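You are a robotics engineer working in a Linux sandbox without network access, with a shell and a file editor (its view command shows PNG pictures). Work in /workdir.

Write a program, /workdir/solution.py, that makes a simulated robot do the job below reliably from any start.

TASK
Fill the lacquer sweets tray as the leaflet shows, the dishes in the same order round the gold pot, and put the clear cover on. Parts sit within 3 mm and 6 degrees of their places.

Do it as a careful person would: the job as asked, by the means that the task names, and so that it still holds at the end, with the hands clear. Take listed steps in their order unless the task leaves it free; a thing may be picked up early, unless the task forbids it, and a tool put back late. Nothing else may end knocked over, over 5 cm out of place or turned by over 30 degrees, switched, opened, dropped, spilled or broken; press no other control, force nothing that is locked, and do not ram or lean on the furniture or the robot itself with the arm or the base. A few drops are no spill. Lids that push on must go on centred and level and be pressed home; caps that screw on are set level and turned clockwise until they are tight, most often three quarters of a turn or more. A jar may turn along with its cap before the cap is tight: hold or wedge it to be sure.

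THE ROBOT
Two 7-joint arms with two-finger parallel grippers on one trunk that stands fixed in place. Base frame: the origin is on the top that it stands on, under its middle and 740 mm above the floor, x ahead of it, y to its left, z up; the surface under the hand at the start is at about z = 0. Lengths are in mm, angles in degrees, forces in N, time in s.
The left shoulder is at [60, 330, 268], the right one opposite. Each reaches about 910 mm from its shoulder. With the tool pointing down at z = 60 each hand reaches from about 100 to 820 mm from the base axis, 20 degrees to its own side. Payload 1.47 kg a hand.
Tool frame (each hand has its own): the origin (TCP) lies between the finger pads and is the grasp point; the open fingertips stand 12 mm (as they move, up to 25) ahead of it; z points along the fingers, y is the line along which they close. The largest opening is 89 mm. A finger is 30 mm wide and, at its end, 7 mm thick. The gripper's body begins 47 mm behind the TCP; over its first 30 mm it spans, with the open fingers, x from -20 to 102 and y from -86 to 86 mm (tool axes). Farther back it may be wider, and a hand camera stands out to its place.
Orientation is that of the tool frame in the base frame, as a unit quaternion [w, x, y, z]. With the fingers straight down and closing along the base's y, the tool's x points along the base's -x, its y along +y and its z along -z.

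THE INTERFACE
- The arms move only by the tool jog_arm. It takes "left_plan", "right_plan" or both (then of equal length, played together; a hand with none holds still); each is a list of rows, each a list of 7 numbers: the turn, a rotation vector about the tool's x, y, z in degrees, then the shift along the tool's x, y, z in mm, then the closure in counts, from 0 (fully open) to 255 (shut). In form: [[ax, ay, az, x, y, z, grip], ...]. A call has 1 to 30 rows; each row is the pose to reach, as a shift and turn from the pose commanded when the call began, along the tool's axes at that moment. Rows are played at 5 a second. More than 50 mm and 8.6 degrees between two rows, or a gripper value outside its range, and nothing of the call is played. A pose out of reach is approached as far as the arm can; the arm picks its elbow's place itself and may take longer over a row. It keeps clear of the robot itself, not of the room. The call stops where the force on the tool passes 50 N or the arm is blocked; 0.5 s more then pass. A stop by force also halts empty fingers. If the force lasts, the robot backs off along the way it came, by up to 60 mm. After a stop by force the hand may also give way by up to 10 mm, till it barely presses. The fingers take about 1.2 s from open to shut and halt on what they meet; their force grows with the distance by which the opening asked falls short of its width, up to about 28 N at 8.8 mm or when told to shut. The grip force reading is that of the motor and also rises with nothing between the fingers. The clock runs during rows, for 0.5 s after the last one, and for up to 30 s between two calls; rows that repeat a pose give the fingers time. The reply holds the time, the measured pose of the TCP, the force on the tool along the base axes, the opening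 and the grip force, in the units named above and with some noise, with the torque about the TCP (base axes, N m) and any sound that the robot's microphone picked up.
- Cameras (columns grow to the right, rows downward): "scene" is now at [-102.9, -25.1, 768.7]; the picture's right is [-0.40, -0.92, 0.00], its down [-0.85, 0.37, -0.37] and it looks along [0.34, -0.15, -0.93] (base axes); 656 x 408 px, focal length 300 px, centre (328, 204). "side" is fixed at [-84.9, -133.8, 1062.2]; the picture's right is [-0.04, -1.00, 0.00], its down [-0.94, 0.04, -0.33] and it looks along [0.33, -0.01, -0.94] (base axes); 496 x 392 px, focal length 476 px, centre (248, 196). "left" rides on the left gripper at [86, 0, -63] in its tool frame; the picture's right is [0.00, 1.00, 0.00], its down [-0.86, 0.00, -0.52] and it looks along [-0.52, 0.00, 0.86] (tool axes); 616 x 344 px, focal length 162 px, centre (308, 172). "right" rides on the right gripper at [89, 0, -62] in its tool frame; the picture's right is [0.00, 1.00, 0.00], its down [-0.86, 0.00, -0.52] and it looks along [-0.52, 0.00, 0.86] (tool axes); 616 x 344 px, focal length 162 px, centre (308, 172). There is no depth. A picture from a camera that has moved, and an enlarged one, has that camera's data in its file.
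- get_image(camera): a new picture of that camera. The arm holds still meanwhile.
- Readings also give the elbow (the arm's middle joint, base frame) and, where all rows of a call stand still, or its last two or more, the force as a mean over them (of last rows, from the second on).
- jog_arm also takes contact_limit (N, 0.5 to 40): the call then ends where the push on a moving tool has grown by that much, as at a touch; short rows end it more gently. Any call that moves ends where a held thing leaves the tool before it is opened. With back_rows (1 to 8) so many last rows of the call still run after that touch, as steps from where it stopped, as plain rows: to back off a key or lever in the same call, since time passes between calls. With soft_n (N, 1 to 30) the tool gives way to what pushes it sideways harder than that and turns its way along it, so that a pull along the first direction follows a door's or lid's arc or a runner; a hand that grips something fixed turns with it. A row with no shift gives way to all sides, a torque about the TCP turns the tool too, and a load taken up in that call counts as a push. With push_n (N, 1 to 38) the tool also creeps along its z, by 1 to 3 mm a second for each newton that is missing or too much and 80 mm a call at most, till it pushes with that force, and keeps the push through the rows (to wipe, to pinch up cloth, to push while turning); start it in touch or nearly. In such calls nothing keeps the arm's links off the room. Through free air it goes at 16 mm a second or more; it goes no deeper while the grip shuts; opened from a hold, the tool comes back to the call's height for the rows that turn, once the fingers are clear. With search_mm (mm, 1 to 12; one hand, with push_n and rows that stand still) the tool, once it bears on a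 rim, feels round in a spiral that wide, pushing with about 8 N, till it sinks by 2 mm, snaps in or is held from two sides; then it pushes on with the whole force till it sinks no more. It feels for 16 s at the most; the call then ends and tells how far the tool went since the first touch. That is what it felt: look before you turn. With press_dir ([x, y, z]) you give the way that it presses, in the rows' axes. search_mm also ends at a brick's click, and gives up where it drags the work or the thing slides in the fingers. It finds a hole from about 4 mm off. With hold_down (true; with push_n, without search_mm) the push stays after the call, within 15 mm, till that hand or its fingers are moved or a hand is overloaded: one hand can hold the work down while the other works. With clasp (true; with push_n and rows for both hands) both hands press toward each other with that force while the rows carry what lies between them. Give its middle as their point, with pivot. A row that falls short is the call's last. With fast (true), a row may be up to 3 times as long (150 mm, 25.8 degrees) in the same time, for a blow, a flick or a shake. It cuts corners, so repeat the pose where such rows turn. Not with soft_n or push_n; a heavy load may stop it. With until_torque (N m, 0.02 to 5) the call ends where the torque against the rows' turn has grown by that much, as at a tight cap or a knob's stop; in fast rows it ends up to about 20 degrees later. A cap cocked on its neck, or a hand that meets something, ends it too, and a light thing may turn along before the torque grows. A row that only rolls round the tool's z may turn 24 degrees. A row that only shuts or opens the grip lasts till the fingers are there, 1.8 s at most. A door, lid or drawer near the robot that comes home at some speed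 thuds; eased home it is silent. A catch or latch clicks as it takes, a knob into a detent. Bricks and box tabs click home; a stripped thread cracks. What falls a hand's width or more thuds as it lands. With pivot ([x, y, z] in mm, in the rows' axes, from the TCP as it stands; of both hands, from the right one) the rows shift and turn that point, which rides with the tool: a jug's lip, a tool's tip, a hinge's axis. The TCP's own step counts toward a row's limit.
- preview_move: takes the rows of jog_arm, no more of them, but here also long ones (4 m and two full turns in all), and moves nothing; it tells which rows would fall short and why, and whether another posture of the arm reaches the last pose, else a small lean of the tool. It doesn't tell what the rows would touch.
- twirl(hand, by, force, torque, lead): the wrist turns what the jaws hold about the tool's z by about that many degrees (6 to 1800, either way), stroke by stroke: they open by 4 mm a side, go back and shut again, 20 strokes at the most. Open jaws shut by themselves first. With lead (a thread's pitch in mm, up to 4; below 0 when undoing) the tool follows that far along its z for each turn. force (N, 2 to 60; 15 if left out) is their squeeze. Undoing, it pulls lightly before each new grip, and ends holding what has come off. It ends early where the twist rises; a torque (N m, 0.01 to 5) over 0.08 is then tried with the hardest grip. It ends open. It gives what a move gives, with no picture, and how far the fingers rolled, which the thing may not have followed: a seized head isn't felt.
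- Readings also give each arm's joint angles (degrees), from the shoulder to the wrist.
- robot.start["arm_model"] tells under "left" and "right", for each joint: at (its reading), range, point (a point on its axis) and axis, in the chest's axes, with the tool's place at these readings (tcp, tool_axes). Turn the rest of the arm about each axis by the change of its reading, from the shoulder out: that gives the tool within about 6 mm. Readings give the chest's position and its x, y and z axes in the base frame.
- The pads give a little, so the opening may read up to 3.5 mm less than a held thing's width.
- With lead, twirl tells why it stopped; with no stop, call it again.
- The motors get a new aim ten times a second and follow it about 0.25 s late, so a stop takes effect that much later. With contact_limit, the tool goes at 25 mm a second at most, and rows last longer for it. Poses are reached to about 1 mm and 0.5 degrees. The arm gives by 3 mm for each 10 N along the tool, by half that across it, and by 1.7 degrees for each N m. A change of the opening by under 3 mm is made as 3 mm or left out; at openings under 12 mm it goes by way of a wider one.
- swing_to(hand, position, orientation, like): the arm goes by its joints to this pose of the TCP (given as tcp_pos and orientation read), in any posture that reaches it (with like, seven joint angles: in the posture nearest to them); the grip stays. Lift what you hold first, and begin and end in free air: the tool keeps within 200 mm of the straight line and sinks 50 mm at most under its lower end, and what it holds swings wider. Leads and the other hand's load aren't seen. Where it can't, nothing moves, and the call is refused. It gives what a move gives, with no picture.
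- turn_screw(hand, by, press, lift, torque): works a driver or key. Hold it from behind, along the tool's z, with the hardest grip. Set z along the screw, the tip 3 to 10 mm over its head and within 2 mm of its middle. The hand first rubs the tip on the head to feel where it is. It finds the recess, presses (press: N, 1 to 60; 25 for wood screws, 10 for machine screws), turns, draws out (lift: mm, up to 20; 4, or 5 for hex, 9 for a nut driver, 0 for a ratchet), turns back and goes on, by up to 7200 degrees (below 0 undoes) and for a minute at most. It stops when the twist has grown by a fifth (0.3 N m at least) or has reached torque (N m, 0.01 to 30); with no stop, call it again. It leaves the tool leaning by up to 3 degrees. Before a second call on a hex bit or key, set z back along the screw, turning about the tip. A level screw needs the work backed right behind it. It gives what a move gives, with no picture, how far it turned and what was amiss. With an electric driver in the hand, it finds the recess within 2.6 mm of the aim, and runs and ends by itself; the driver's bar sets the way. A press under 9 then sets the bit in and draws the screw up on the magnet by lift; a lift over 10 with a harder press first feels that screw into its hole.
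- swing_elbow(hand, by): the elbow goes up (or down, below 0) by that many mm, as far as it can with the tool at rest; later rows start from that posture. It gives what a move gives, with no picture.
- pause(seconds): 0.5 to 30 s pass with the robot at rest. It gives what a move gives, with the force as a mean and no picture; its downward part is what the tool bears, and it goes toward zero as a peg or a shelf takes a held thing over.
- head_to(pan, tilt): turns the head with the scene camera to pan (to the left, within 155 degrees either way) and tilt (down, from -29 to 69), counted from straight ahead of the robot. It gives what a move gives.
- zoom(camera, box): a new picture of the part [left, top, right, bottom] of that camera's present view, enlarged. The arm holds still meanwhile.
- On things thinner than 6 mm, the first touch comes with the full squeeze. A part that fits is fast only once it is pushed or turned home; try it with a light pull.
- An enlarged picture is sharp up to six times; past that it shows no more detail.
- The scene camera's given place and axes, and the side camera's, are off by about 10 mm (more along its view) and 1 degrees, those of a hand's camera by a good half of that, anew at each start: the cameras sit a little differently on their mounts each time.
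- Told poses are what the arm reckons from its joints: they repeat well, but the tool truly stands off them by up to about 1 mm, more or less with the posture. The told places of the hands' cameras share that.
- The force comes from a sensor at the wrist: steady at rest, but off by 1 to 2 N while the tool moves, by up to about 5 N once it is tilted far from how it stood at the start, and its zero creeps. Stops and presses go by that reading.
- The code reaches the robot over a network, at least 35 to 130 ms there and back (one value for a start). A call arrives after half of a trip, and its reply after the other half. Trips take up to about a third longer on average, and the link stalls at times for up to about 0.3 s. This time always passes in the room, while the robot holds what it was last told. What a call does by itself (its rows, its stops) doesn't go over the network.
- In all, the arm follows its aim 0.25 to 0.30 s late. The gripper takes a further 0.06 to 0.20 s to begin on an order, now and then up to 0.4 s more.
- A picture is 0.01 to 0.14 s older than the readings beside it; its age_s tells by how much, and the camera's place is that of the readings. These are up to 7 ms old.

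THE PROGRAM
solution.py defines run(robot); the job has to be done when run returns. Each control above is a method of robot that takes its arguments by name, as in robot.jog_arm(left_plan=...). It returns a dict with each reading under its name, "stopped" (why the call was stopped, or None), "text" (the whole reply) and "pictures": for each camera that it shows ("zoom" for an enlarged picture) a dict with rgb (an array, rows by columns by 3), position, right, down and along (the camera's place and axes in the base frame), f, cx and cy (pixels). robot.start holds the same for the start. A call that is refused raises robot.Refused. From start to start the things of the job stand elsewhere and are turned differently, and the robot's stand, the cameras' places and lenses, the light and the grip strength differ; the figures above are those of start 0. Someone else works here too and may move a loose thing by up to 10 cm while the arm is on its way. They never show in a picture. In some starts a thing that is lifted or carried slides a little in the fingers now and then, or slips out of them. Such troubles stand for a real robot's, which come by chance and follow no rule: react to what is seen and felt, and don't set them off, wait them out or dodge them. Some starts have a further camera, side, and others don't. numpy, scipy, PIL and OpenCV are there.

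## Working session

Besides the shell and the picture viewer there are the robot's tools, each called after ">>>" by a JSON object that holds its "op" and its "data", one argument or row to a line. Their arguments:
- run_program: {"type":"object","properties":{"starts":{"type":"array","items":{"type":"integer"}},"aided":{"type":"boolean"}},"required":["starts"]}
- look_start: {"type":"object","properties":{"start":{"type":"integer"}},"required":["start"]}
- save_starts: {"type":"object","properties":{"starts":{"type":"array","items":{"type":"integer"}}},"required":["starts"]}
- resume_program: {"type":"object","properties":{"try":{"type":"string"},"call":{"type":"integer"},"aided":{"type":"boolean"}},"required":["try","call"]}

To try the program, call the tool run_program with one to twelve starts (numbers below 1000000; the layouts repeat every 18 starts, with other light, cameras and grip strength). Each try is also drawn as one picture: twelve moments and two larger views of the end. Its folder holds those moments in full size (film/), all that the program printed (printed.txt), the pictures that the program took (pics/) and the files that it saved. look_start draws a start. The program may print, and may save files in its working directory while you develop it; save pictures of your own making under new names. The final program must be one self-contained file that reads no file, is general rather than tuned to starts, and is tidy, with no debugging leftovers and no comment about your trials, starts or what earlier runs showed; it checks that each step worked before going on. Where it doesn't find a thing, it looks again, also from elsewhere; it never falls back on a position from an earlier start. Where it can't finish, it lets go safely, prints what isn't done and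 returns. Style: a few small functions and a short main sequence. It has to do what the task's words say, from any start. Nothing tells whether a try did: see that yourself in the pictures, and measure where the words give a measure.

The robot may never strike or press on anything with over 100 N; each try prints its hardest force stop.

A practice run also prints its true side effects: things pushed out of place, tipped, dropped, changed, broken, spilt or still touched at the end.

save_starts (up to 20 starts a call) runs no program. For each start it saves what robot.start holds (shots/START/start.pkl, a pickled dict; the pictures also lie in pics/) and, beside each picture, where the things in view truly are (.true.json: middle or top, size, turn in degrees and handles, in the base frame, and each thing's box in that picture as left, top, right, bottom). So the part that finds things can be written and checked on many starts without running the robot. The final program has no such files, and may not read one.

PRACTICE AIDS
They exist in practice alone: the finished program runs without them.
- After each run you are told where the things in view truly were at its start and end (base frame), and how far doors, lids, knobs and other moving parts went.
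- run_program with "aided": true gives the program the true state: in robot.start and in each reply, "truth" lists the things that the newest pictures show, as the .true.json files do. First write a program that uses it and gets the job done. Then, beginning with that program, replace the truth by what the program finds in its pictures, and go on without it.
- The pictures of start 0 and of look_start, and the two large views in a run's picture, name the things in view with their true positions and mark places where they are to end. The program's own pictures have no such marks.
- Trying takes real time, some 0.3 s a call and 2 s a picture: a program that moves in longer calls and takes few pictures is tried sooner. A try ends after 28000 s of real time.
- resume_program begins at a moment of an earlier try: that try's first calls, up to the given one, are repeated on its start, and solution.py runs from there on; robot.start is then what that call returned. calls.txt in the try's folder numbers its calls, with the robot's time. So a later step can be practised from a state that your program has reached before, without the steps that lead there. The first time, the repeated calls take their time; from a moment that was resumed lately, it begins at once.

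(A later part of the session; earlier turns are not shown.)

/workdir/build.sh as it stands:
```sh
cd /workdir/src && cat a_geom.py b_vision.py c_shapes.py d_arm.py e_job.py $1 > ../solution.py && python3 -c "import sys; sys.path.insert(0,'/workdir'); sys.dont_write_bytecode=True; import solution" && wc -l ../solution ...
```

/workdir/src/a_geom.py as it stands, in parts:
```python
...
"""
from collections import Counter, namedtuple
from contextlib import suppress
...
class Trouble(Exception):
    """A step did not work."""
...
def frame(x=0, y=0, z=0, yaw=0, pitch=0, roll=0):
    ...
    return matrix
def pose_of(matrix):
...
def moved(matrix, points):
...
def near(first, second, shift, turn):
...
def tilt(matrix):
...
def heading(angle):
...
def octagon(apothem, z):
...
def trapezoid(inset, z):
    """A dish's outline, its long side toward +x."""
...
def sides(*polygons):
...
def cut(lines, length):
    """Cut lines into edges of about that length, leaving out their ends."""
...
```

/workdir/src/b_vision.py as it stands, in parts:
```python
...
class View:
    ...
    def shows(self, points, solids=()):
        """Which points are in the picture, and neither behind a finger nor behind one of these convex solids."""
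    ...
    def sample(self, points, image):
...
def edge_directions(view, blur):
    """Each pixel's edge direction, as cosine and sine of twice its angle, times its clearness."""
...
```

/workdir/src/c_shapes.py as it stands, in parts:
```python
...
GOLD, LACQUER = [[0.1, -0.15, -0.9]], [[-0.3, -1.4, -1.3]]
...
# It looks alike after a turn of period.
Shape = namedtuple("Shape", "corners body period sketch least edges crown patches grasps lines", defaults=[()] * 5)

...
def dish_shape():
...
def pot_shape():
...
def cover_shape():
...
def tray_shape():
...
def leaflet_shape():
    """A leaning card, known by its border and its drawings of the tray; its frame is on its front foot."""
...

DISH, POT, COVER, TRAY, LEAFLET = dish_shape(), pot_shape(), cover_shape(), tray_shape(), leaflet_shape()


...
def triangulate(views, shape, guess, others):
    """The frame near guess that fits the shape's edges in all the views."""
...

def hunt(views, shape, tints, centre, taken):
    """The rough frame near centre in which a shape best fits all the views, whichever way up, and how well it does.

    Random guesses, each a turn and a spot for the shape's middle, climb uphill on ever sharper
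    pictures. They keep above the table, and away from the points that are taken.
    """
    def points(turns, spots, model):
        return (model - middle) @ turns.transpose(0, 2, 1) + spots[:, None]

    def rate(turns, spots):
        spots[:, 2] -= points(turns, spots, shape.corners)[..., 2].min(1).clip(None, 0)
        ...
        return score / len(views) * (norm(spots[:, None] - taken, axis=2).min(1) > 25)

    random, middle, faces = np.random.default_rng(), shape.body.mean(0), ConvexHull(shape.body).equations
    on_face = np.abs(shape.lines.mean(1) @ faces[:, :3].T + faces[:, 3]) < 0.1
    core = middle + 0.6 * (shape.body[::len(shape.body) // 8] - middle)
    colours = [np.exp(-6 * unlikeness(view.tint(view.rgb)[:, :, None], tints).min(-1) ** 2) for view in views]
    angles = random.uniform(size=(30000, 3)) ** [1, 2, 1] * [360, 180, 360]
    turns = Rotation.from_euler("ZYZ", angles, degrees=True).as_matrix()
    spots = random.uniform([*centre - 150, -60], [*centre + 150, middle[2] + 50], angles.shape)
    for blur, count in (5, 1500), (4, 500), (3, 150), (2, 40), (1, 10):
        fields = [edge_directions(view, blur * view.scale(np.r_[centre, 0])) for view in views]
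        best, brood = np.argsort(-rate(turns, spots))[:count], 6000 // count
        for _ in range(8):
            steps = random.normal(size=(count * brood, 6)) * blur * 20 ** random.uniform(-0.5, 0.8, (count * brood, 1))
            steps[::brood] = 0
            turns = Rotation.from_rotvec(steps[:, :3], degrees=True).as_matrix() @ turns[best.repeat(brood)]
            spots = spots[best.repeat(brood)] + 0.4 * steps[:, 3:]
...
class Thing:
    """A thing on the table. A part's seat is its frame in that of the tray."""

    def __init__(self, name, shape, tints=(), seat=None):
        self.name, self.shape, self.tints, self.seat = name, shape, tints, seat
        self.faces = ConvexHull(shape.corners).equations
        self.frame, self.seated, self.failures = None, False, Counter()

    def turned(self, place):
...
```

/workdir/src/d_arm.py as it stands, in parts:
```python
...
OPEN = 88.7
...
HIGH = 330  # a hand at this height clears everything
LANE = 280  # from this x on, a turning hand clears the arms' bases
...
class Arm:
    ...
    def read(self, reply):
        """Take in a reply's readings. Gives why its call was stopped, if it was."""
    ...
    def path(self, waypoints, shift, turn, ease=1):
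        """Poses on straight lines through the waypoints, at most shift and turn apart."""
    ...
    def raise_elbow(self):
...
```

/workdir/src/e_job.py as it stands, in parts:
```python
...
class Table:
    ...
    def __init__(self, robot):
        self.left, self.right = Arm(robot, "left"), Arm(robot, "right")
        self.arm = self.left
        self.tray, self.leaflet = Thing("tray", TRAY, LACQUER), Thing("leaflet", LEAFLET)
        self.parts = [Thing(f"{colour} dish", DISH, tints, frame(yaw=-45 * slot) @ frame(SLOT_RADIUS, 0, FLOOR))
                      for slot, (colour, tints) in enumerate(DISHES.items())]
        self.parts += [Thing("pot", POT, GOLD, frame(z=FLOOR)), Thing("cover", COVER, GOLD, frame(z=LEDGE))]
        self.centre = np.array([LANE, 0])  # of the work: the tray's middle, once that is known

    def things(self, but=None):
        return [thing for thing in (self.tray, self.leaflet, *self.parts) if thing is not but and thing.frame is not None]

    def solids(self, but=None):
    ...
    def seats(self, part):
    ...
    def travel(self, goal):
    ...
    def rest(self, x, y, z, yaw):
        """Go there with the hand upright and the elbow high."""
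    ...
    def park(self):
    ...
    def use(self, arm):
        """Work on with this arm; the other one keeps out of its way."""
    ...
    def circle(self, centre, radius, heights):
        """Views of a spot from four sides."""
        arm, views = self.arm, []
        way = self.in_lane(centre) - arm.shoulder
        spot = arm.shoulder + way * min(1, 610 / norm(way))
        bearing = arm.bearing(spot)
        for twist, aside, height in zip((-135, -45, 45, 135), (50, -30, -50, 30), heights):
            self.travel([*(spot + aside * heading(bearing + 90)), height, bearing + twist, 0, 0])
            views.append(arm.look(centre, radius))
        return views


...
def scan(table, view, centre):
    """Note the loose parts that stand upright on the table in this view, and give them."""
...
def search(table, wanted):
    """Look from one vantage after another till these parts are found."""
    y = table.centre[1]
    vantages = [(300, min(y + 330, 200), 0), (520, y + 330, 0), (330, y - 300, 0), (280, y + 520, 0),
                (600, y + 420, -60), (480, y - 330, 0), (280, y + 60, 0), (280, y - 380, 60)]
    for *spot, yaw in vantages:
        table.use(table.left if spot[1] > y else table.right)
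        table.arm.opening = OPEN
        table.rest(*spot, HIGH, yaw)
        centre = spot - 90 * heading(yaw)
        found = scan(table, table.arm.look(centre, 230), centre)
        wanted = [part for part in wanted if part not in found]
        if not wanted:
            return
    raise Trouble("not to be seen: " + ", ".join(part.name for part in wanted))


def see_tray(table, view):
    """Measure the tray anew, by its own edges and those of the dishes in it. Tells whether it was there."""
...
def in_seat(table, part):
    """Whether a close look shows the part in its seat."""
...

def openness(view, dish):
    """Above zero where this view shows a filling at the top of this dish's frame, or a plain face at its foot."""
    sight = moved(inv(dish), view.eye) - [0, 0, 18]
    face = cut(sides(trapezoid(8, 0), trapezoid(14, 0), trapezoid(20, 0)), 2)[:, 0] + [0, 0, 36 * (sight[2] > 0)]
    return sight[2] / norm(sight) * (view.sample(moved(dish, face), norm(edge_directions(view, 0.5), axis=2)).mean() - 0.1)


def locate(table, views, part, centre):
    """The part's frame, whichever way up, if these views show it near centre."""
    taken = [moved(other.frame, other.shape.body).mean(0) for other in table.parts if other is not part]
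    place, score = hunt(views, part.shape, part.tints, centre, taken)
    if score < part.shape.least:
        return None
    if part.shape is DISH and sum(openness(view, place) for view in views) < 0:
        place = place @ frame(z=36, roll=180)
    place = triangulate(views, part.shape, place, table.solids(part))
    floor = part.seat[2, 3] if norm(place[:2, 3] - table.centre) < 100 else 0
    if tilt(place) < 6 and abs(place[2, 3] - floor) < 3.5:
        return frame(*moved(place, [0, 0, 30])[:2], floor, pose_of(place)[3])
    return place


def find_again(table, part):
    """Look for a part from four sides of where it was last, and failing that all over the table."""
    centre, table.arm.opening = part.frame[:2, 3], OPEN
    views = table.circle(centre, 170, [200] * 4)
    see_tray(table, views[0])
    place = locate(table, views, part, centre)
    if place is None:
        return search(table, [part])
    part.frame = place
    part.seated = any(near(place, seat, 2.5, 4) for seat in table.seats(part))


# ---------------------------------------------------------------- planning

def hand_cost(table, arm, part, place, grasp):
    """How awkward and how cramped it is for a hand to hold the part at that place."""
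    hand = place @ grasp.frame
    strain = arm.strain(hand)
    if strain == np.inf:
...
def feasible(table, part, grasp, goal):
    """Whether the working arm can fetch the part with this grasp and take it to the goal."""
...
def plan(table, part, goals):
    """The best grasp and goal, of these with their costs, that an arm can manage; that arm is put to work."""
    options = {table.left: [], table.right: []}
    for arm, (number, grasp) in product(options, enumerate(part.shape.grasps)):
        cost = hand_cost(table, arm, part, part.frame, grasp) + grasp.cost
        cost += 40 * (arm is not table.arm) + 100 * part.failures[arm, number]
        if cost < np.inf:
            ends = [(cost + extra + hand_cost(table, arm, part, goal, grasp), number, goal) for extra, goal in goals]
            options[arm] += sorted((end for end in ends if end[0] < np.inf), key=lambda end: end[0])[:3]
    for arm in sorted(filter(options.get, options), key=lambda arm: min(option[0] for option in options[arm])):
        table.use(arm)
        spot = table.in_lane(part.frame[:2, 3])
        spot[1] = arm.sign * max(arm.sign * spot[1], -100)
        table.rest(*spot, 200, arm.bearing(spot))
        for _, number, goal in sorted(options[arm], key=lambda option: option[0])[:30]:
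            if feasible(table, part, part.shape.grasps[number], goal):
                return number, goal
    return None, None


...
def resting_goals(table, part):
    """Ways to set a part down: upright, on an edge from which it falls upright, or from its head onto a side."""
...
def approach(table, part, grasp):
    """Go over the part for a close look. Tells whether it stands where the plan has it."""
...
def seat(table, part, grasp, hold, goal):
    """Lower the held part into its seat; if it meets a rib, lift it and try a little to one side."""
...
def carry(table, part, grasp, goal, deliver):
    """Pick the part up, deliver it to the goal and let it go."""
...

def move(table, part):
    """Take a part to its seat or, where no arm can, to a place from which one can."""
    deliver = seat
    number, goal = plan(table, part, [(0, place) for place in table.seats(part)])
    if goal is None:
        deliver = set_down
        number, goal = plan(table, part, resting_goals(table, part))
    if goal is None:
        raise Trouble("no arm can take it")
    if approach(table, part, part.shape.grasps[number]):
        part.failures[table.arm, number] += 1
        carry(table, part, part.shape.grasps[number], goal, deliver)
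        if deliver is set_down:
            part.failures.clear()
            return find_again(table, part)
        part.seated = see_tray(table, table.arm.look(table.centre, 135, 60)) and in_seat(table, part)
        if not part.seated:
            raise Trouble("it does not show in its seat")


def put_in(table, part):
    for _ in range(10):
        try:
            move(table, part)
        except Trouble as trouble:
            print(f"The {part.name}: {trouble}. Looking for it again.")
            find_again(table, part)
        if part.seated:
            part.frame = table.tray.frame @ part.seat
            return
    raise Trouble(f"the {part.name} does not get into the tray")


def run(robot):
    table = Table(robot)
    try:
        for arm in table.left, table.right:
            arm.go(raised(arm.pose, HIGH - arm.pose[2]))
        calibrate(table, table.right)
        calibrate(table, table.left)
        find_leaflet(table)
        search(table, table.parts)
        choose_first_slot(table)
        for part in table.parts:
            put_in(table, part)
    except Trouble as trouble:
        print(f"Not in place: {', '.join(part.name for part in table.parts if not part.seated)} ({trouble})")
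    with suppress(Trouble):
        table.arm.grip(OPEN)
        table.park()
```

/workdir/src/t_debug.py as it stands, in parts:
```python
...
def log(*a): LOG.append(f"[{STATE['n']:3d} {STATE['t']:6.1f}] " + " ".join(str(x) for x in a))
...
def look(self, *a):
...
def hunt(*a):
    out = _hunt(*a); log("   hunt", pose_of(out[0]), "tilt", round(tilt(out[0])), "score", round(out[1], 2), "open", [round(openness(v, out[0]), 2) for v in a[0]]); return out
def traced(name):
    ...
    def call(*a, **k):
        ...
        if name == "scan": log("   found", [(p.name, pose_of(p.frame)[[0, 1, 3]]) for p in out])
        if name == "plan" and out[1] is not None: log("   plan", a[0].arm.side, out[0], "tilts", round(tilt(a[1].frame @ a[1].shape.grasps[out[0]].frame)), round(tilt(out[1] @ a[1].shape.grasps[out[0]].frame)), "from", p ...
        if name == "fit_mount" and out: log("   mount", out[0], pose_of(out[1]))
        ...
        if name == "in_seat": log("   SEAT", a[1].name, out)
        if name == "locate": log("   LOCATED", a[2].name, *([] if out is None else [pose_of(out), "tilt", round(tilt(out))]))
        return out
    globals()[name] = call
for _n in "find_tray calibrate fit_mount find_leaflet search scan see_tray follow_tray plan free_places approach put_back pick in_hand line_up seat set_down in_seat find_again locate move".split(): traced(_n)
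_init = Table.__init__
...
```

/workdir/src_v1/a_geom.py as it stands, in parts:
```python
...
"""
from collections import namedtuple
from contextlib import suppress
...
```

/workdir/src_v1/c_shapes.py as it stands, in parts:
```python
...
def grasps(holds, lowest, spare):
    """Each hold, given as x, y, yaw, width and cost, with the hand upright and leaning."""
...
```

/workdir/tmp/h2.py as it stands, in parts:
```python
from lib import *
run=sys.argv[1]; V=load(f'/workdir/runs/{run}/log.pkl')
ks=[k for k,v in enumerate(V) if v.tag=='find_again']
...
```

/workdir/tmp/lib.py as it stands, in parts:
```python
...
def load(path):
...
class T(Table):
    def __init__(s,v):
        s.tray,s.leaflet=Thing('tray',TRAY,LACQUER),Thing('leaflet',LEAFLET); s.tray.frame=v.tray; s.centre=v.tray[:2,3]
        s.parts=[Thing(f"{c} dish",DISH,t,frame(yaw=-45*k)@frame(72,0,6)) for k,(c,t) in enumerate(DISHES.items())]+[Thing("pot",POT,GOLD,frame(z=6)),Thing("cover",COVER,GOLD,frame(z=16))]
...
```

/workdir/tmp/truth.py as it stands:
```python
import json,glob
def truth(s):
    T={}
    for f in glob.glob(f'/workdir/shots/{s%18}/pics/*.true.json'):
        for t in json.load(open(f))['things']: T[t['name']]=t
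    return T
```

View /workdir/tmp/a.png

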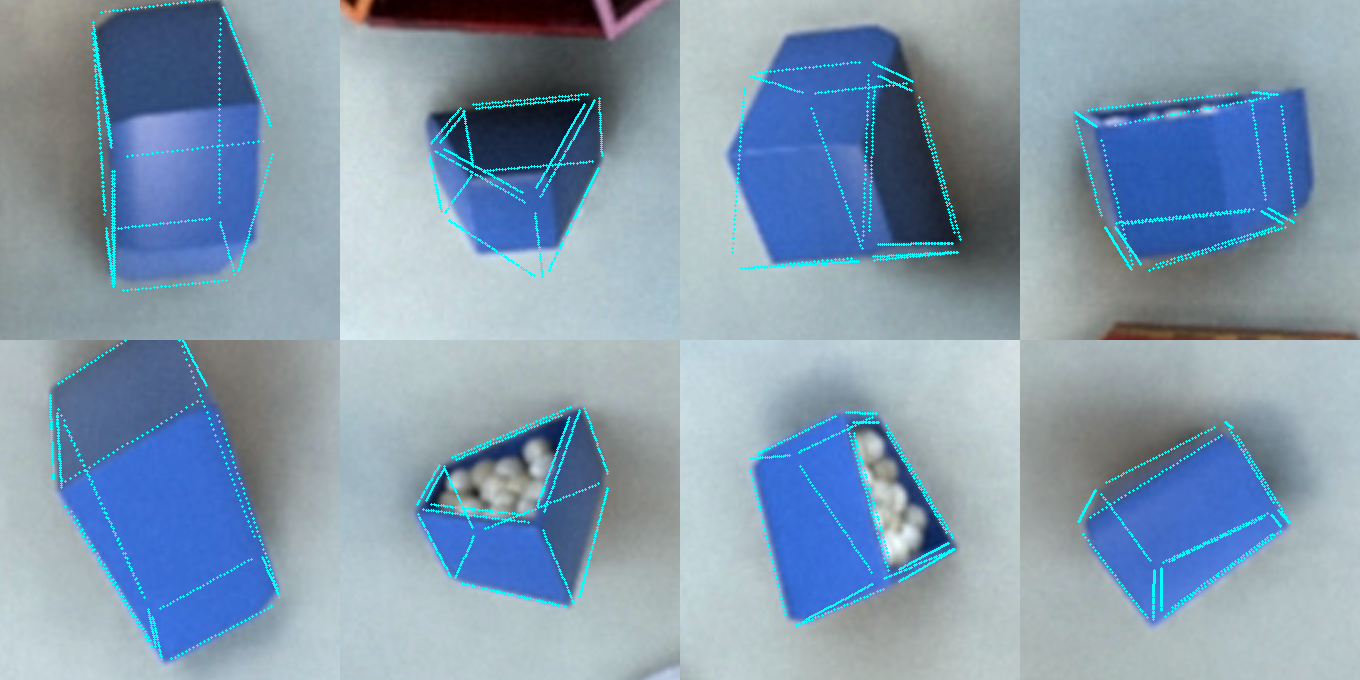

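```bash
cd /workdir/tmp; cat > o1.py <<'E'
from lib import *
import re,os
from multiprocessing import Pool
def job(run):
    try: V=load(f'{run}/log.pkl')
    except Exception as e: return []
    ks=[k for k,v in enumerate(V) if v.tag=='find_again' and hasattr(v,'parts') and v.ground is not None]
    out=[]
    for i in range(0,len(ks)-3,4):
        vs=[V[k] for k in ks[i:i+4]]
        try: t=T(vs[0]); p=t.part
        except Exception as e: continue
        pts=[]
        for v in vs:
            d=v.camera[:3,:3]@np.r_[(v.size/2-v.centre)/v.f,1]; pts.append((v.eye-d*v.eye[2]/d[2])[:2])
        c=np.mean(pts,0); others=t.solids(p)
        res=[hunt(vs,p.shape,p.tints,c,[s.mean(0) for s in others]) for _ in range(4)]
        pl,sc=max(res,key=lambda r:r[1])
        out.append((os.path.basename(run),ks[i],p.name,pl,[round(r[1],2) for r in res],c))
    return out
if __name__=='__main__':
    runs=sorted(glob.glob('/workdir/runs/01[4-9]_*'))
    with Pool(4) as P: R=sum(P.map(job,runs),[])
    pickle.dump(R,open('hunts.pkl','wb'))
    for r in R: print(r[0],r[1],r[2],pose_of(r[3]).round(),round(tilt(r[3])),r[4])
E
nproc; OMP_NUM_THREADS=1 timeout 560 python3 o1.py
```

```text
2
016_start2 20 orange dish [ 386. -195.   43.   90.    2.  179.] 178 [0.74, 0.74, 0.74, 0.74]
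016_start2 36 orange dish [ 390. -198.    7.   86.    6.   -7.] 9 [0.71, 0.71, 0.71, 0.71]
016_start2 50 orange dish [ 390. -198.    8.   87.    7.   -7.] 10 [0.71, 0.71, 0.71, 0.71]
016_start2 64 orange dish [ 386. -193.    4.   88.   -5.   -1.] 5 [0.7, 0.7, 0.7, 0.7]
016_start2 79 orange dish [ 386. -193.   43.   90.    0.  180.] 179 [0.75, 0.75, 0.75, 0.75]
016_start2 88 orange dish [ 390. -189.    4.   89.   -5.   -3.] 6 [0.72, 0.73, 0.73, 0.72]
016_start2 103 orange dish [ 386. -190.    8.   91.    3.   -2.] 4 [0.74, 0.74, 0.74, 0.74]
016_start2 117 green dish [ 434. -210.   44.   45.   -0.  167.] 167 [0.72, 0.72, 0.72, 0.72]
016_start2 131 white dish [ 455. -263.   45.    0.   -9. -176.] 170 [0.83, 0.83, 0.83, 0.83]
016_start2 141 red dish [300.  36.   0.  37.   0.  -0.] 0 [0.78, 0.78, 0.78, 0.78]
016_start2 151 red dish [ 434. -304.    8.  -45.   12.    1.] 12 [0.69, 0.69, 0.69, 0.69]
016_start2 160 red dish [ 432. -305.   11.  -42.   13.    3.] 13 [0.7, 0.7, 0.7, 0.7]
016_start2 169 red dish [ 433. -306.    8.  -42.   12.    2.] 12 [0.7, 0.7, 0.7, 0.7]
016_start2 178 red dish [ 336. -195.   18.  132.   -6.  -34.] 34 [0.5, 0.5, 0.5, 0.5]
016_start2 194 red dish [ 436. -307.    4.  -45.    4.   -2.] 4 [0.63, 0.63, 0.63, 0.63]
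016_start2 208 red dish [ 433. -305.    6.  -43.    9.   -0.] 9 [0.69, 0.69, 0.69, 0.69]
016_start2 217 red dish [ 335. -197.   39.  133.   -7. -180.] 173 [0.51, 0.51, 0.51, 0.51]
016_start2 227 red dish [ 436. -312.    4.  -48.   -1.   -6.] 6 [0.67, 0.67, 0.67, 0.67]
016_start4 20 orange dish [234. -47.   6. 120.   3.  -3.] 4 [0.7, 0.7, 0.7, 0.7]
016_start4 34 green dish [287. -40.   8.  74.   1.  -0.] 1 [0.74, 0.74, 0.74, 0.74]
016_start4 45 white dish [425.  14.  36. 180.   0. 180.] 180 [0.68, 0.68, 0.68, 0.68]
016_start4 54 white dish [ 359.   61.    0. -179.   -0.   -0.] 1 [0.73, 0.73, 0.73, 0.73]
016_start4 70 red dish [ 338. -125.   41.  -15.   -7.  174.] 170 [0.68, 0.68, 0.68, 0.68]
016_start4 84 purple dish [ 303. -172.   44.  -59.    3. -175.] 175 [0.75, 0.75, 0.75, 0.75]
016_start4 100 purple dish [ 303. -169.    9.  -59.    3.    4.] 5 [0.76, 0.76, 0.76, 0.76]
016_start4 120 pink dish [ 210. -147.    6. -149.    3.    7.] 7 [0.69, 0.69, 0.69, 0.69]
017_start2 15 orange dish [219. -98.  38. 171.   2. 180.] 178 [0.73, 0.73, 0.73, 0.73]
017_start2 57 pink dish [ 136. -158.    1.   19.   -2.    0.] 2 [0.66, 0.66, 0.66, 0.66]
017_start2 62 pink dish [ 136. -159.    1.   19.   -2.   -1.] 3 [0.66, 0.66, 0.66, 0.66]
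017_start2 68 pink dish [ 198. -168.   27.  -89.   90.  110.] 90 [0.67, 0.67, 0.67, 0.67]
017_start2 75 pink dish [ 303.  -40.    1. -120.   -1.   -1.] 1 [0.67, 0.67, 0.67, 0.67]
017_start5 29 white dish [418. 219.   7. 119.  -8.  12.] 14 [0.68, 0.69, 0.69, 0.68]
017_start7 53 pink dish [349.  75.   4.   7.   8.   0.] 8 [0.66, 0.66, 0.66, 0.66]
017_start9 29 orange dish [256. -14.   2.  -6.   5.  -0.] 5 [0.65, 0.65, 0.65, 0.65]
017_start9 77 yellow dish [253. 118.   0. 169.  -0.  -1.] 1 [0.64, 0.64, 0.64, 0.64]
017_start9 82 yellow dish [327. 117.   0. 173.   1.  -0.] 1 [0.7, 0.7, 0.7, 0.7]
017_start9 108 blue dish [ 317. -157.    6.   96.    2.    7.] 7 [0.73, 0.73, 0.73, 0.73]
017_start9 113 pot [ 622.  249.    2. -102.   -3.   -2.] 3 [0.23, 0.23, 0.23, 0.23]
017_start9 128 pot [628. 261.   1. -99.   1.   1.] 2 [0.25, 0.25, 0.25, 0.25]
017_start9 135 pot [628. 259.   1. -97.  -0.   1.] 1 [0.26, 0.26, 0.26, 0.26]
017_start9 142 pot [627. 257.   0.  35.   0.  -0.] 0 [0.25, 0.25, 0.25, 0.25]
017_start9 149 pot [628. 261.   1. -99.   1.   1.] 1 [0.25, 0.25, 0.25, 0.25]
017_start9 156 pot [623. 258.   1.  35.   2.   1.] 2 [0.25, 0.25, 0.25, 0.25]
017_start9 163 pot [627. 257.   0.  36.  -0.   0.] 0 [0.25, 0.25, 0.25, 0.25]
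017_start9 173 pot [628. 261.   1. -98.   1.   1.] 2 [0.24, 0.24, 0.24, 0.24]
017_start9 180 pot [628. 260.   1. -98.   1.   1.] 1 [0.26, 0.26, 0.26, 0.26]
017_start9 187 pot [627. 257.   0.  36.   0.   0.] 0 [0.26, 0.26, 0.26, 0.26]
018_start10 16 orange dish [246. -15.  38. 147.   2. 178.] 177 [0.66, 0.66, 0.66, 0.66]
018_start11 15 orange dish [ 227. -100.    1.    6.   -1.   -2.] 2 [0.65, 0.65, 0.65, 0.65]
018_start11 56 yellow dish [ 204.  -86.    4. -120.   -8.   -2.] 8 [0.59, 0.59, 0.59, 0.59]
018_start12 71 cover [ 347. -467.    1.   91.   -0.    0.] 0 [0.84, 0.84, 0.84, 0.84]
018_start13 46 purple dish [390. 208.   0.  78.   0.  -0.] 0 [0.7, 0.7, 0.7, 0.7]
019_start0 15 orange dish [ -10.  125.    1. -103.    1.    1.] 1 [0.53, 0.53, 0.53, 0.53]
019_start15 34 red dish [65. 71.  1.  1. -2.  1.] 2 [0.55, 0.55, 0.55, 0.55]
019_start15 39 red dish [64. 71.  1.  2. -2. -0.] 2 [0.56, 0.56, 0.56, 0.56]
019_start15 45 red dish [63. 71.  1.  1. -2. -0.] 2 [0.56, 0.56, 0.56, 0.56]
019_start15 51 red dish [63. 71.  1.  1. -2. -0.] 2 [0.56, 0.56, 0.56, 0.56]
019_start15 56 red dish [63. 70.  1.  1. -2. -0.] 2 [0.56, 0.56, 0.56, 0.56]
019_start15 62 red dish [63. 71.  1.  1. -2.  0.] 2 [0.56, 0.56, 0.56, 0.56]
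019_start15 68 red dish [62. 71.  1.  0. -2. -0.] 2 [0.56, 0.56, 0.56, 0.56]
019_start15 74 red dish [62. 70.  2.  0. -2. -2.] 3 [0.56, 0.56, 0.56, 0.56]
019_start15 79 red dish [61. 70.  1.  0. -2. -1.] 2 [0.56, 0.56, 0.56, 0.56]
019_start15 84 red dish [61. 70.  1.  0. -2. -1.] 2 [0.56, 0.56, 0.56, 0.56]
019_start16 21 green dish [450. -75.   1. 175.  -1.  -1.] 1 [0.63, 0.63, 0.63, 0.63]
019_start16 39 red dish [ 349.  113.    4. -111.    3.    4.] 5 [0.69, 0.69, 0.69, 0.69]
019_start16 57 yellow dish [ 300.    8.   39.  165.   -4. -176.] 175 [0.66, 0.66, 0.66, 0.66]
019_start16 81 pot [455. 117.   0.  13.  -0.  -0.] 0 [0.5, 0.5, 0.5, 0.5]
019_start16 93 cover [ 241. -600.    1.  -65.    0.    1.] 1 [0.78, 0.78, 0.78, 0.78]
019_start17 25 green dish [ 402.  444.    1. -176.    1.    0.] 1 [0.67, 0.67, 0.67, 0.67]
019_start17 37 white dish [268. 377.  27.  34.  89.  81.] 90 [0.7, 0.7, 0.7, 0.7]
019_start17 44 white dish [ 380.  445.    2. -119.    4.   -0.] 4 [0.71, 0.71, 0.71, 0.71]
019_start17 80 blue dish [ 245.  252.   28.  105.   89. -179.] 91 [0.75, 0.5, 0.53, 0.75]
019_start17 87 blue dish [299. 442.   2. 177.  -1.   4.] 5 [0.62, 0.62, 0.62, 0.62]
019_start17 94 blue dish [317. 442.   0. 177.  -1.   0.] 1 [0.6, 0.6, 0.6, 0.6]
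019_start17 101 blue dish [ 321.  309.   25. -163.  -22.  -89.] 90 [0.7, 0.47, 0.57, 0.47]
019_start17 108 blue dish [219. 389.  26. -81. -24. -92.] 92 [0.66, 0.66, 0.66, 0.66]
```

```bash
cd /workdir/tmp; cat > o2.py <<'E'
from lib import *
R=pickle.load(open('hunts.pkl','rb')); cache={}
def tex(view,dish,mode):
    sight=moved(inv(dish),view.eye)-[0,0,18]; s=sight[2]/norm(sight)
    face=moved(dish,cut(sides(trapezoid(8,0),trapezoid(14,0),trapezoid(20,0)),2)[:,0]+[0,0,36*(sight[2]>0)])
    if mode==0: t=view.sample(face,norm(edge_directions(view,0.5),axis=2)).mean()
    else:
        c=view.sample(face,np.log(cv2.GaussianBlur(view.rgb,(0,0),1.0)+20))
        t=norm(c-np.median(c,0),axis=1).mean()
    return s,t,view.shows(face).mean()
ims=[]
for run,k,name,pl,sc,c in R:
    if 'dish' not in name or (run.startswith('016') and k>60) or (run=='019_start15' and k>35): continue
    if run not in cache: cache={run:load(f'/workdir/runs/{run}/log.pkl')}
    V=cache[run]; vs=[v for v in V[k:] if v.tag=='find_again'][:4]
    up=not(run=='019_start17' and k in(87,94))
    if tilt(pl)<45 or tilt(pl)>135:
        if (tilt(pl)<90)!=up: pl=pl@frame(z=36,roll=180)
    print(run,k,name[:6],round(tilt(pl)),' | '.join('%5.2f %.2f %.2f %.1f'%(*tex(v,pl,0)[:2],*tex(v,pl,1)[1:]) for v in vs))
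E
python3 o2.py
```

```text
016_start2 20 orange 2  0.96 0.73 0.54 1.0 |  0.90 0.71 0.50 1.0 |  0.97 0.73 0.53 1.0 |  0.91 0.75 0.44 1.0
016_start2 36 orange 9  0.99 0.74 0.48 1.0 |  0.88 0.80 0.62 1.0 |  0.93 0.67 0.57 1.0 |  0.91 0.70 0.42 1.0
016_start2 50 orange 10  0.99 0.73 0.49 1.0 |  0.87 0.80 0.62 1.0 |  0.92 0.67 0.58 1.0 |  0.91 0.71 0.41 1.0
016_start4 20 orange 4  0.98 0.61 0.40 1.0 |  0.91 0.67 0.46 1.0 |  0.88 0.63 0.45 1.0 |  0.84 0.66 0.41 1.0
016_start4 34 green  1  0.96 0.62 0.18 1.0 |  0.89 0.60 0.19 1.0 |  0.97 0.60 0.18 1.0 |  0.91 0.60 0.18 1.0
016_start4 45 white  0  0.81 0.56 0.17 1.0 |  0.99 0.63 0.21 1.0 |  0.88 0.58 0.17 1.0 |  0.69 0.51 0.14 1.0
016_start4 54 white  1  0.86 0.52 0.15 1.0 |  0.98 0.57 0.17 1.0 |  0.97 0.61 0.21 1.0 |  0.78 0.51 0.15 1.0
017_start2 15 orange 2  0.99 0.66 0.53 1.0 |  0.79 0.69 0.43 1.0 |  0.83 0.63 0.45 1.0 |  0.94 0.70 0.53 1.0
017_start2 57 pink d 2  0.91 0.76 0.40 1.0 |  0.68 0.68 0.28 1.0 |  0.76 0.65 0.32 1.0 |  0.97 0.73 0.37 1.0
017_start2 62 pink d 3  0.90 0.76 0.41 1.0 |  0.67 0.72 0.33 1.0 |  0.75 0.66 0.30 1.0 |  0.97 0.73 0.40 1.0
017_start2 68 pink d 90 -0.25 0.64 0.20 1.0 | -0.65 0.65 0.33 1.0 | -0.44 0.62 0.24 1.0 |  0.08 0.96 0.17 1.0
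017_start2 75 pink d 1  0.96 0.72 0.46 1.0 |  0.90 0.76 0.42 1.0 |  0.97 0.77 0.40 1.0 |  0.92 0.70 0.28 1.0
017_start5 29 white  14  0.75 0.62 0.25 1.0 |  0.98 0.53 0.19 1.0 |  0.85 0.52 0.19 1.0 |  0.60 0.69 0.21 1.0
017_start7 53 pink d 8  0.89 0.74 0.45 1.0 |  0.75 0.72 0.40 1.0 |  0.91 0.74 0.48 1.0 |  0.98 0.73 0.42 1.0
017_start9 29 orange 5  0.97 0.67 0.51 1.0 |  0.91 0.72 0.59 1.0 |  0.97 0.73 0.51 1.0 |  0.92 0.73 0.36 1.0
017_start9 77 yellow 1  0.98 0.68 0.39 1.0 |  0.92 0.76 0.44 1.0 |  0.95 0.63 0.42 1.0 |  0.90 0.71 0.35 1.0
017_start9 82 yellow 1  0.94 0.69 0.52 1.0 |  0.96 0.68 0.42 1.0 |  0.96 0.70 0.47 1.0 |  0.85 0.73 0.49 1.0
017_start9 108 blue d 7  0.96 0.76 0.43 1.0 |  0.87 0.80 0.46 1.0 |  0.96 0.71 0.62 1.0 |  0.95 0.76 0.48 1.0
018_start10 16 orange 3  0.98 0.67 0.48 1.0 |  0.84 0.64 0.54 1.0 |  0.94 0.65 0.54 1.0 |  0.97 0.72 0.52 1.0
018_start11 15 orange 2  0.99 0.66 0.45 1.0 |  0.81 0.67 0.46 1.0 |  0.88 0.66 0.43 1.0 |  0.96 0.67 0.48 1.0
018_start11 56 yellow 8  0.96 0.64 0.49 1.0 |  0.84 0.70 0.42 1.0 |  0.94 0.63 0.46 1.0 |  0.98 0.65 0.45 1.0
018_start13 46 purple 0  0.89 0.59 0.24 1.0 |  0.99 0.59 0.20 1.0 |  0.90 0.61 0.19 1.0 |  0.76 0.60 0.21 1.0
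019_start0 15 orange 1  0.67 0.00 0.04 0.0 |  0.61 0.61 0.59 1.0 |  0.54 0.64 0.51 1.0 |  0.56 0.65 0.43 1.0
019_start15 34 red di 2  0.81 0.00 0.01 0.0 |  0.73 0.65 0.41 1.0 |  0.65 0.63 0.38 1.0 |  0.66 0.65 0.35 1.0
019_start16 21 green  1  0.87 0.55 0.19 1.0 |  0.96 0.57 0.19 1.0 |  0.83 0.57 0.17 1.0 |  0.71 0.58 0.23 1.0
019_start16 39 red di 5  0.97 0.66 0.42 1.0 |  0.90 0.73 0.39 1.0 |  0.96 0.66 0.40 1.0 |  0.91 0.73 0.45 1.0
019_start16 57 yellow 5  0.83 0.71 0.58 1.0 |  0.89 0.68 0.44 1.0 |  0.99 0.63 0.54 1.0 |  0.81 0.72 0.47 1.0
019_start17 25 green  1  0.79 0.64 0.16 1.0 |  0.90 0.64 0.20 1.0 |  0.97 0.53 0.23 0.9 |  0.77 0.61 0.19 1.0
019_start17 37 white  90 -0.07 0.93 0.18 1.0 |  0.48 0.20 0.10 1.0 |  0.22 0.49 0.08 1.0 | -0.37 0.64 0.41 1.0
019_start17 44 white  4  0.86 0.61 0.17 1.0 |  0.98 0.62 0.20 1.0 |  0.97 0.62 0.20 1.0 |  0.77 0.57 0.16 1.0
019_start17 80 blue d 91  0.09 0.64 0.07 1.0 |  0.59 0.35 0.18 1.0 |  0.42 0.27 0.13 1.0 | -0.16 0.75 0.20 1.0
019_start17 87 blue d 175 -0.93 0.03 0.06 1.0 | -0.92 0.03 0.04 1.0 | -0.99 0.06 0.16 1.0 | -0.88 0.06 0.04 1.0
019_start17 94 blue d 179 -0.92 0.03 0.07 1.0 | -0.95 0.02 0.03 1.0 | -0.98 0.08 0.20 1.0 | -0.85 0.06 0.03 1.0
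019_start17 101 blue d 90 -0.13 0.63 0.11 1.0 |  0.38 0.69 0.41 1.0 |  0.02 0.46 0.11 1.0 | -0.46 0.20 0.08 1.0
019_start17 108 blue d 92 -0.08 0.72 0.12 1.0 |  0.47 0.72 0.43 1.0 |  0.37 0.71 0.40 1.0 | -0.18 0.55 0.10 1.0
```

```bash
cd /workdir/tmp; cat > o3.py <<'E'
from lib import *
R=pickle.load(open('hunts.pkl','rb')); cache={}
def tex(view,dish):
    sight=moved(inv(dish),view.eye)-[0,0,18]; s=sight[2]/norm(sight)
    face=moved(dish,cut(sides(trapezoid(11,0),trapezoid(15,0),trapezoid(19,0)),2)[:,0]+[0,0,36*(sight[2]>0)])
    t=view.sample(face,norm(edge_directions(view,0.5),axis=2)).mean()
    return s,t,s*abs(s)*(t-0.35)*view.shows(face).all()
for run,k,name,pl,sc,c in R:
    if 'dish' not in name or not(run in('019_start17','019_start0') or (run,k) in(('017_start2',68),('019_start15',34),('016_start4',45))): continue
    if run not in cache: cache={run:load(f'/workdir/runs/{run}/log.pkl')}
    V=cache[run]; vs=[v for v in V[k:] if v.tag=='find_again'][:4]; t=T(vs[0])
    for f in np.eye(4),frame(z=36,roll=180):
        p=triangulate(vs,DISH,pl@f,t.solids(t.part))
        print(run,k,name[:6],moved(p,[0,0,18]).round(1),round(tilt(p)),' | '.join('%5.2f %.2f'%tex(v,p)[:2] for v in vs),round(sum(tex(v,p)[2] for v in vs),2))
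E
python3 o3.py
```

```text
016_start4 45 white  [425.3  14.6  18.5] 179 -0.81 0.59 | -0.99 0.58 | -0.88 0.59 | -0.70 0.55 -0.67
016_start4 45 white  [425.2  14.6  18.2] 0  0.81 0.59 |  0.99 0.58 |  0.88 0.58 |  0.69 0.56 0.67
017_start2 68 pink d [ 181.  -162.3   27.3] 90 -0.25 0.67 | -0.65 0.65 | -0.44 0.60 |  0.08 0.96 -0.19
017_start2 68 pink d [ 180.8 -162.2   27.3] 90  0.24 0.66 |  0.65 0.64 |  0.44 0.61 | -0.08 0.96 0.19
019_start0 15 orange [-10.9 124.3  17.7] 0  0.69 0.00 |  0.63 0.71 |  0.56 0.69 |  0.58 0.67 0.36
019_start0 15 orange [-11.1 124.2  18.3] 177 -0.67 0.00 | -0.60 0.71 | -0.53 0.68 | -0.55 0.69 -0.32
019_start15 34 red di [63.8 71.5 20.2] 2  0.81 0.00 |  0.72 0.64 |  0.65 0.61 |  0.66 0.62 0.38
019_start15 34 red di [64.1 71.2 22.2] 179 -0.82 0.00 | -0.74 0.67 | -0.67 0.63 | -0.68 0.64 -0.44
019_start17 25 green  [402.  444.1  17.6] 1  0.77 0.46 |  0.88 0.52 |  0.96 0.46 |  0.76 0.50 0.28
019_start17 25 green  [401.8 444.   20.1] 177 -0.81 0.49 | -0.91 0.51 | -0.98 0.50 | -0.79 0.52 -0.33
019_start17 37 white  [280.4 363.8  26.2] 90 -0.07 0.94 |  0.48 0.17 |  0.22 0.42 | -0.37 0.69 -0.09
019_start17 37 white  [280.5 363.6  26.8] 90  0.08 0.94 | -0.47 0.17 | -0.22 0.42 |  0.37 0.68 0.09
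019_start17 44 white  [378.7 444.1  17.5] 0  0.84 0.57 |  0.97 0.57 |  0.98 0.54 |  0.77 0.50 0.64
019_start17 44 white  [378.8 444.1  17.9] 179 -0.85 0.57 | -0.97 0.57 | -0.98 0.55 | -0.78 0.51 -0.66
019_start17 80 blue d [248.7 235.2  27.3] 89  0.12 0.67 |  0.61 0.31 |  0.44 0.22 | -0.13 0.71 -0.04
019_start17 80 blue d [248.7 235.1  26.9] 91 -0.13 0.64 | -0.61 0.32 | -0.44 0.23 |  0.13 0.69 0.04
019_start17 87 blue d [298.6 443.   19.2] 2  0.95 0.02 |  0.92 0.03 |  0.98 0.07 |  0.89 0.03 -1.09
019_start17 87 blue d [299.  443.4  20.6] 176 -0.92 0.02 | -0.93 0.03 | -0.99 0.07 | -0.87 0.02 1.08
019_start17 94 blue d [315.8 442.3  18.6] 2  0.94 0.03 |  0.94 0.02 |  0.98 0.09 |  0.88 0.02 -1.07
019_start17 94 blue d [316.3 442.6  19.6] 176 -0.91 0.02 | -0.95 0.02 | -0.99 0.09 | -0.84 0.02 1.05
019_start17 101 blue d [326.1 291.9  24.4] 90 -0.13 0.53 |  0.38 0.67 |  0.02 0.35 | -0.46 0.16 0.08
019_start17 101 blue d [326.1 291.9  24.7] 90  0.14 0.58 | -0.37 0.68 | -0.01 0.37 |  0.47 0.15 -0.09
019_start17 108 blue d [237.1 391.2  22.7] 90 -0.05 0.63 |  0.50 0.72 |  0.39 0.64 | -0.16 0.56 0.13
019_start17 108 blue d [237.4 391.4  22.8] 90  0.04 0.51 | -0.51 0.72 | -0.39 0.64 |  0.15 0.58 -0.13
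```

```bash
cd /workdir/src; cp -r ../src ../tmp/src_019; python3 - <<'E'
import re
def sub(f,a,b):
    s=open(f).read(); assert s.count(a)==1,(f,a,s.count(a)); open(f,'w').write(s.replace(a,b))
# shapes
sub('c_shapes.py','''DISH, POT, COVER, TRAY, LEAFLET = dish_shape(), pot_shape(), cover_shape(), tray_shape(), leaflet_shape()
''','''def post_shape():
    """The foot of the post that carries the robot's head, with the plate that juts out over it."""
    corners = np.r_[octagon(50, 0), [[x, y, z] for x, z in ((-50, 110), (75, 110), (-20, 250)) for y in (-28, 28)]]
    return Shape(corners, corners, 360)


DISH, POT, COVER = dish_shape(), pot_shape(), cover_shape()
TRAY, LEAFLET, POST = tray_shape(), leaflet_shape(), post_shape()
''')
sub('c_shapes.py','defaults=[()] * 5)','defaults=[()] * 7)')
sub('c_shapes.py','''def hunt(views, shape, tints, centre, taken):
    """The rough frame near centre in which a shape best fits all the views, whichever way up, and how well it does.
''','''def hunt(views, shape, tints, centre, reach, taken):
    """The rough frame within reach of centre in which a shape best fits the views, whichever way up, and its score.
''')
sub('c_shapes.py','[*centre - 150, -60], [*centre + 150, middle[2] + 50]','[*centre - reach, -60], [*centre + reach, middle[2] + 50]')
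sub('c_shapes.py','''    def __init__(self, name, shape, tints=(), seat=None):
        self.name, self.shape, self.tints, self.seat = name, shape, tints, seat
        self.faces = ConvexHull(shape.corners).equations
        self.frame, self.seated, self.failures = None, False, Counter()
''','''    def __init__(self, name, shape, tints=(), seat=None, place=None):
        self.name, self.shape, self.tints, self.seat, self.frame = name, shape, tints, seat, place
        self.faces = ConvexHull(shape.corners).equations
        self.seated = False
''')
sub('a_geom.py','from collections import Counter, namedtuple','from collections import namedtuple')
# table
f='e_job.py'
sub(f,'''        self.tray, self.leaflet = Thing("tray", TRAY, LACQUER), Thing("leaflet", LEAFLET)
''','''        self.tray, self.leaflet = Thing("tray", TRAY, LACQUER), Thing("leaflet", LEAFLET)
        self.post = Thing("post", POST, place=frame())
''')
sub(f,'''        self.centre = np.array([LANE, 0])  # of the work: the tray's middle, once that is known
''','''        self.centre = np.array([LANE, 0])  # of the work: the tray's middle, once that is known
        self.tried = []  # the frames in which a hand has set out to grip something
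''')
sub(f,'''        return [thing for thing in (self.tray, self.leaflet, *self.parts) if thing is not but and thing.frame is not None]
''','''        things = self.tray, self.leaflet, self.post, *self.parts
        return [thing for thing in things if thing is not but and thing.frame is not None]
''')
sub(f,'''        spot = arm.shoulder + way * min(1, 610 / norm(way))
        bearing = arm.bearing(spot)
        for twist, aside, height in zip((-135, -45, 45, 135), (50, -30, -50, 30), heights):
            self.travel([*(spot + aside * heading(bearing + 90)), height, bearing + twist, 0, 0])
''','''        spot = arm.shoulder + way * np.clip(norm(way), 300, 610) / norm(way)
        bearing = arm.bearing(spot)
        yaws = [yaw for yaw in bearing + np.arange(-135, 136, 5) if heading(yaw) @ (centre - spot) < 60]
        for yaw, aside, height in zip(yaws[::(len(yaws) - 1) // 3], (50, -30, -50, 30), heights):
            self.travel([*(spot + aside * heading(bearing + 90)), height, yaw, 0, 0])
''')
sub(f,'''    """Look from one vantage after another till these parts are found."""
    y = table.centre[1]
    vantages = [(300, min(y + 330, 200), 0), (520, y + 330, 0), (330, y - 300, 0), (280, y + 520, 0),
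                (600, y + 420, -60), (480, y - 330, 0), (280, y + 60, 0), (280, y - 380, 60)]
    for *spot, yaw in vantages:
        table.use(table.left if spot[1] > y else table.right)
        table.arm.opening = OPEN
        table.rest(*spot, HIGH, yaw)
        centre = spot - 90 * heading(yaw)
        found = scan(table, table.arm.look(centre, 230), centre)
        wanted = [part for part in wanted if part not in found]
        if not wanted:
            return
    raise Trouble("not to be seen: " + ", ".join(part.name for part in wanted))
''','''    """Look at one part of the table after another till these parts are found. Tells whether they were."""
    y = table.centre[1]
    regions = [(210, min(y + 330, 200), 0), (430, y + 330, 0), (240, y - 300, 0), (190, y + 520, 0), (555, y + 500, -60),
               (390, y - 330, 0), (190, y + 60, 0), (235, y - 460, 60), (40, -130, 0), (40, 130, 0)]
    for *centre, yaw in regions:
        table.use(table.left if centre[1] > y else table.right)
        spot = centre + 90 * heading(yaw)
        table.rest(max(LANE, spot[0]), spot[1], HIGH, yaw)
        found = scan(table, table.arm.look(centre, 230), centre)
        wanted = [part for part in wanted if part not in found]
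        if not wanted:
            return True
    return False
''')
s=open(f).read()
a=s.index('def openness'); b=s.index('# ---------------------------------------------------------------- planning')
s=s[:a]+'''def openness(view, dish):
    """Above zero where this view shows a filling at the top of this dish's frame, or a plain face at its foot."""
    sight = moved(inv(dish), view.eye) - [0, 0, 18]
    facing = sight[2] / norm(sight)
    face = moved(dish, cut(sides(*[trapezoid(inset, 36 * (facing > 0)) for inset in (11, 15, 19)]), 2)[:, 0])
    texture = view.sample(face, norm(edge_directions(view, 0.5), axis=2)).mean()
    return facing * abs(facing) * (texture + 0.3 * abs(facing) - 0.55) * view.shows(face).all()


def locate(table, views, part, centre):
    """The part's frame near centre in these views, whichever way up, and its score."""
    shape, taken = part.shape, [moved(other.frame, other.shape.body).mean(0) for other in table.parts if other is not part]
    for reach in 150, 15:
        place, score = hunt(views, shape, part.tints, centre, reach, taken)
        centre = moved(place, shape.body).mean(0)[:2]
    place = triangulate(views, shape, place, table.solids(part))
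    if shape is DISH and sum(openness(view, place) for view in views) < 0:
        place = triangulate(views, shape, place @ frame(z=36, roll=180), table.solids(part))
    floor = part.seat[2, 3] if norm(place[:2, 3] - table.centre) < 100 else 0
    if tilt(place) < 6 and abs(place[2, 3] - floor) < 3.5:
        place = frame(*moved(place, [0, 0, 30])[:2], floor, pose_of(place)[3])
    return place, score


def look_round(table, part, centre, least):
    """Look for a part from four sides of centre. Tells whether it was found with at least that score."""
    views = table.circle(centre, 170, [200] * 4)
    see_tray(table, views[0])
    place, score = locate(table, views, part, centre)
    if score > least:
        part.frame = place
        part.seated = any(near(place, seat, 2.5, 4) for seat in table.seats(part))
    return score > least


def find_again(table, part):
    """Look for a part where it was last, then all over the table, then round that place and with less demand."""
    last, least = part.frame[:2, 3], part.shape.least
    table.arm.opening = OPEN
    table.arm.raise_elbow()
    if not (look_round(table, part, last, least) or search(table, [part])):
        table.use(table.left if last[1] > table.centre[1] else table.right)
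        if not (any(look_round(table, part, last + 140 * heading(angle), least) for angle in (0, 90, 180, 270))
                or look_round(table, part, last, 0.8 * least)):
            raise Trouble("it is not to be seen")


'''+s[b:]
open(f,'w').write(s)
sub(f,'''    for arm, (number, grasp) in product(options, enumerate(part.shape.grasps)):
        cost = hand_cost(table, arm, part, part.frame, grasp) + grasp.cost
        cost += 40 * (arm is not table.arm) + 100 * part.failures[arm, number]
        if cost < np.inf:
            ends = [(cost + extra + hand_cost(table, arm, part, goal, grasp), number, goal) for extra, goal in goals]
''','''    for arm, grasp in product(options, part.shape.grasps):
        cost = hand_cost(table, arm, part, part.frame, grasp) + grasp.cost + 40 * (arm is not table.arm)
        if cost < np.inf:
            cost += 100 * sum(near(part.frame @ grasp.frame, hand, 7, 8) for hand in table.tried)
            ends = [(cost + extra + hand_cost(table, arm, part, goal, grasp), grasp, goal) for extra, goal in goals]
''')
sub(f,'''        for _, number, goal in sorted(options[arm], key=lambda option: option[0])[:30]:
            if feasible(table, part, part.shape.grasps[number], goal):
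                return number, goal
''','''        for _, grasp, goal in sorted(options[arm], key=lambda option: option[0])[:30]:
            if feasible(table, part, grasp, goal):
                return grasp, goal
''')
s=open(f).read()
a=s.index('def move(table, part)'); b=s.index('def run(robot)')
s=s[:a]+'''def move(table, part):
    """Take a part to its seat or, where no arm can, to a place from which one can. Tells whether it is seated."""
    deliver = seat
    grasp, goal = plan(table, part, [(0, place) for place in table.seats(part)])
    if goal is None:
        deliver = set_down
        grasp, goal = plan(table, part, resting_goals(table, part))
    if goal is None:
        raise Trouble("no arm can take it")
    table.tried.append(part.frame @ grasp.frame)
    if approach(table, part, grasp):
        carry(table, part, grasp, goal, deliver)
        if deliver is set_down:
            return find_again(table, part)
        part.seated = see_tray(table, table.arm.look(table.centre, 135, 60)) and in_seat(table, part)
        if not part.seated:
            raise Trouble("it does not show in its seat")


def put_in(table, part):
    """Move the part till it is seated; after any trouble, find it again first."""
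    step = move
    for _ in range(24):
        try:
            step(table, part)
            step = move
        except Trouble as trouble:
            print(f"The {part.name}: {trouble}. Looking for it again.")
            if step is find_again:
                table.park()
            step = find_again
        if part.seated:
            part.frame = table.tray.frame @ part.seat
            return
    raise Trouble(f"the {part.name} does not get into the tray")


'''+s[b:]
s=s.replace(''' Tells whether it is seated."""
    deliver''','''"""
    deliver''')
s=s.replace('''        search(table, table.parts)
''','''        if not (search(table, table.parts) or search(table, [part for part in table.parts if part.frame is None])):
            raise Trouble("not all parts are to be seen")
''')
open(f,'w').write(s)
f='t_debug.py'
sub(f,'''out[0], "tilts", round(tilt(a[1].frame @ a[1].shape.grasps[out[0]].frame)), round(tilt(out[1] @ a[1].shape.grasps[out[0]].frame))''','''[g is out[0] for g in a[1].shape.grasps].index(True), "tilts", round(tilt(a[1].frame @ out[0].frame)), round(tilt(out[1] @ out[0].frame))''')
sub(f,'''*([] if out is None else [pose_of(out), "tilt", round(tilt(out))])''','''pose_of(out[0]), "tilt", round(tilt(out[0])), "score", round(out[1], 2)''')
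sub(f,'in_seat find_again locate','in_seat find_again look_round locate')
E
sed -i "s/s.tray.frame=v.tray;/s.tray.frame=v.tray; s.post=Thing('post',POST,place=frame()); s.tried=[];/" ../tmp/lib.py
sh ../build.sh t_debug.py
```

```text
1163 ../solution.py
```

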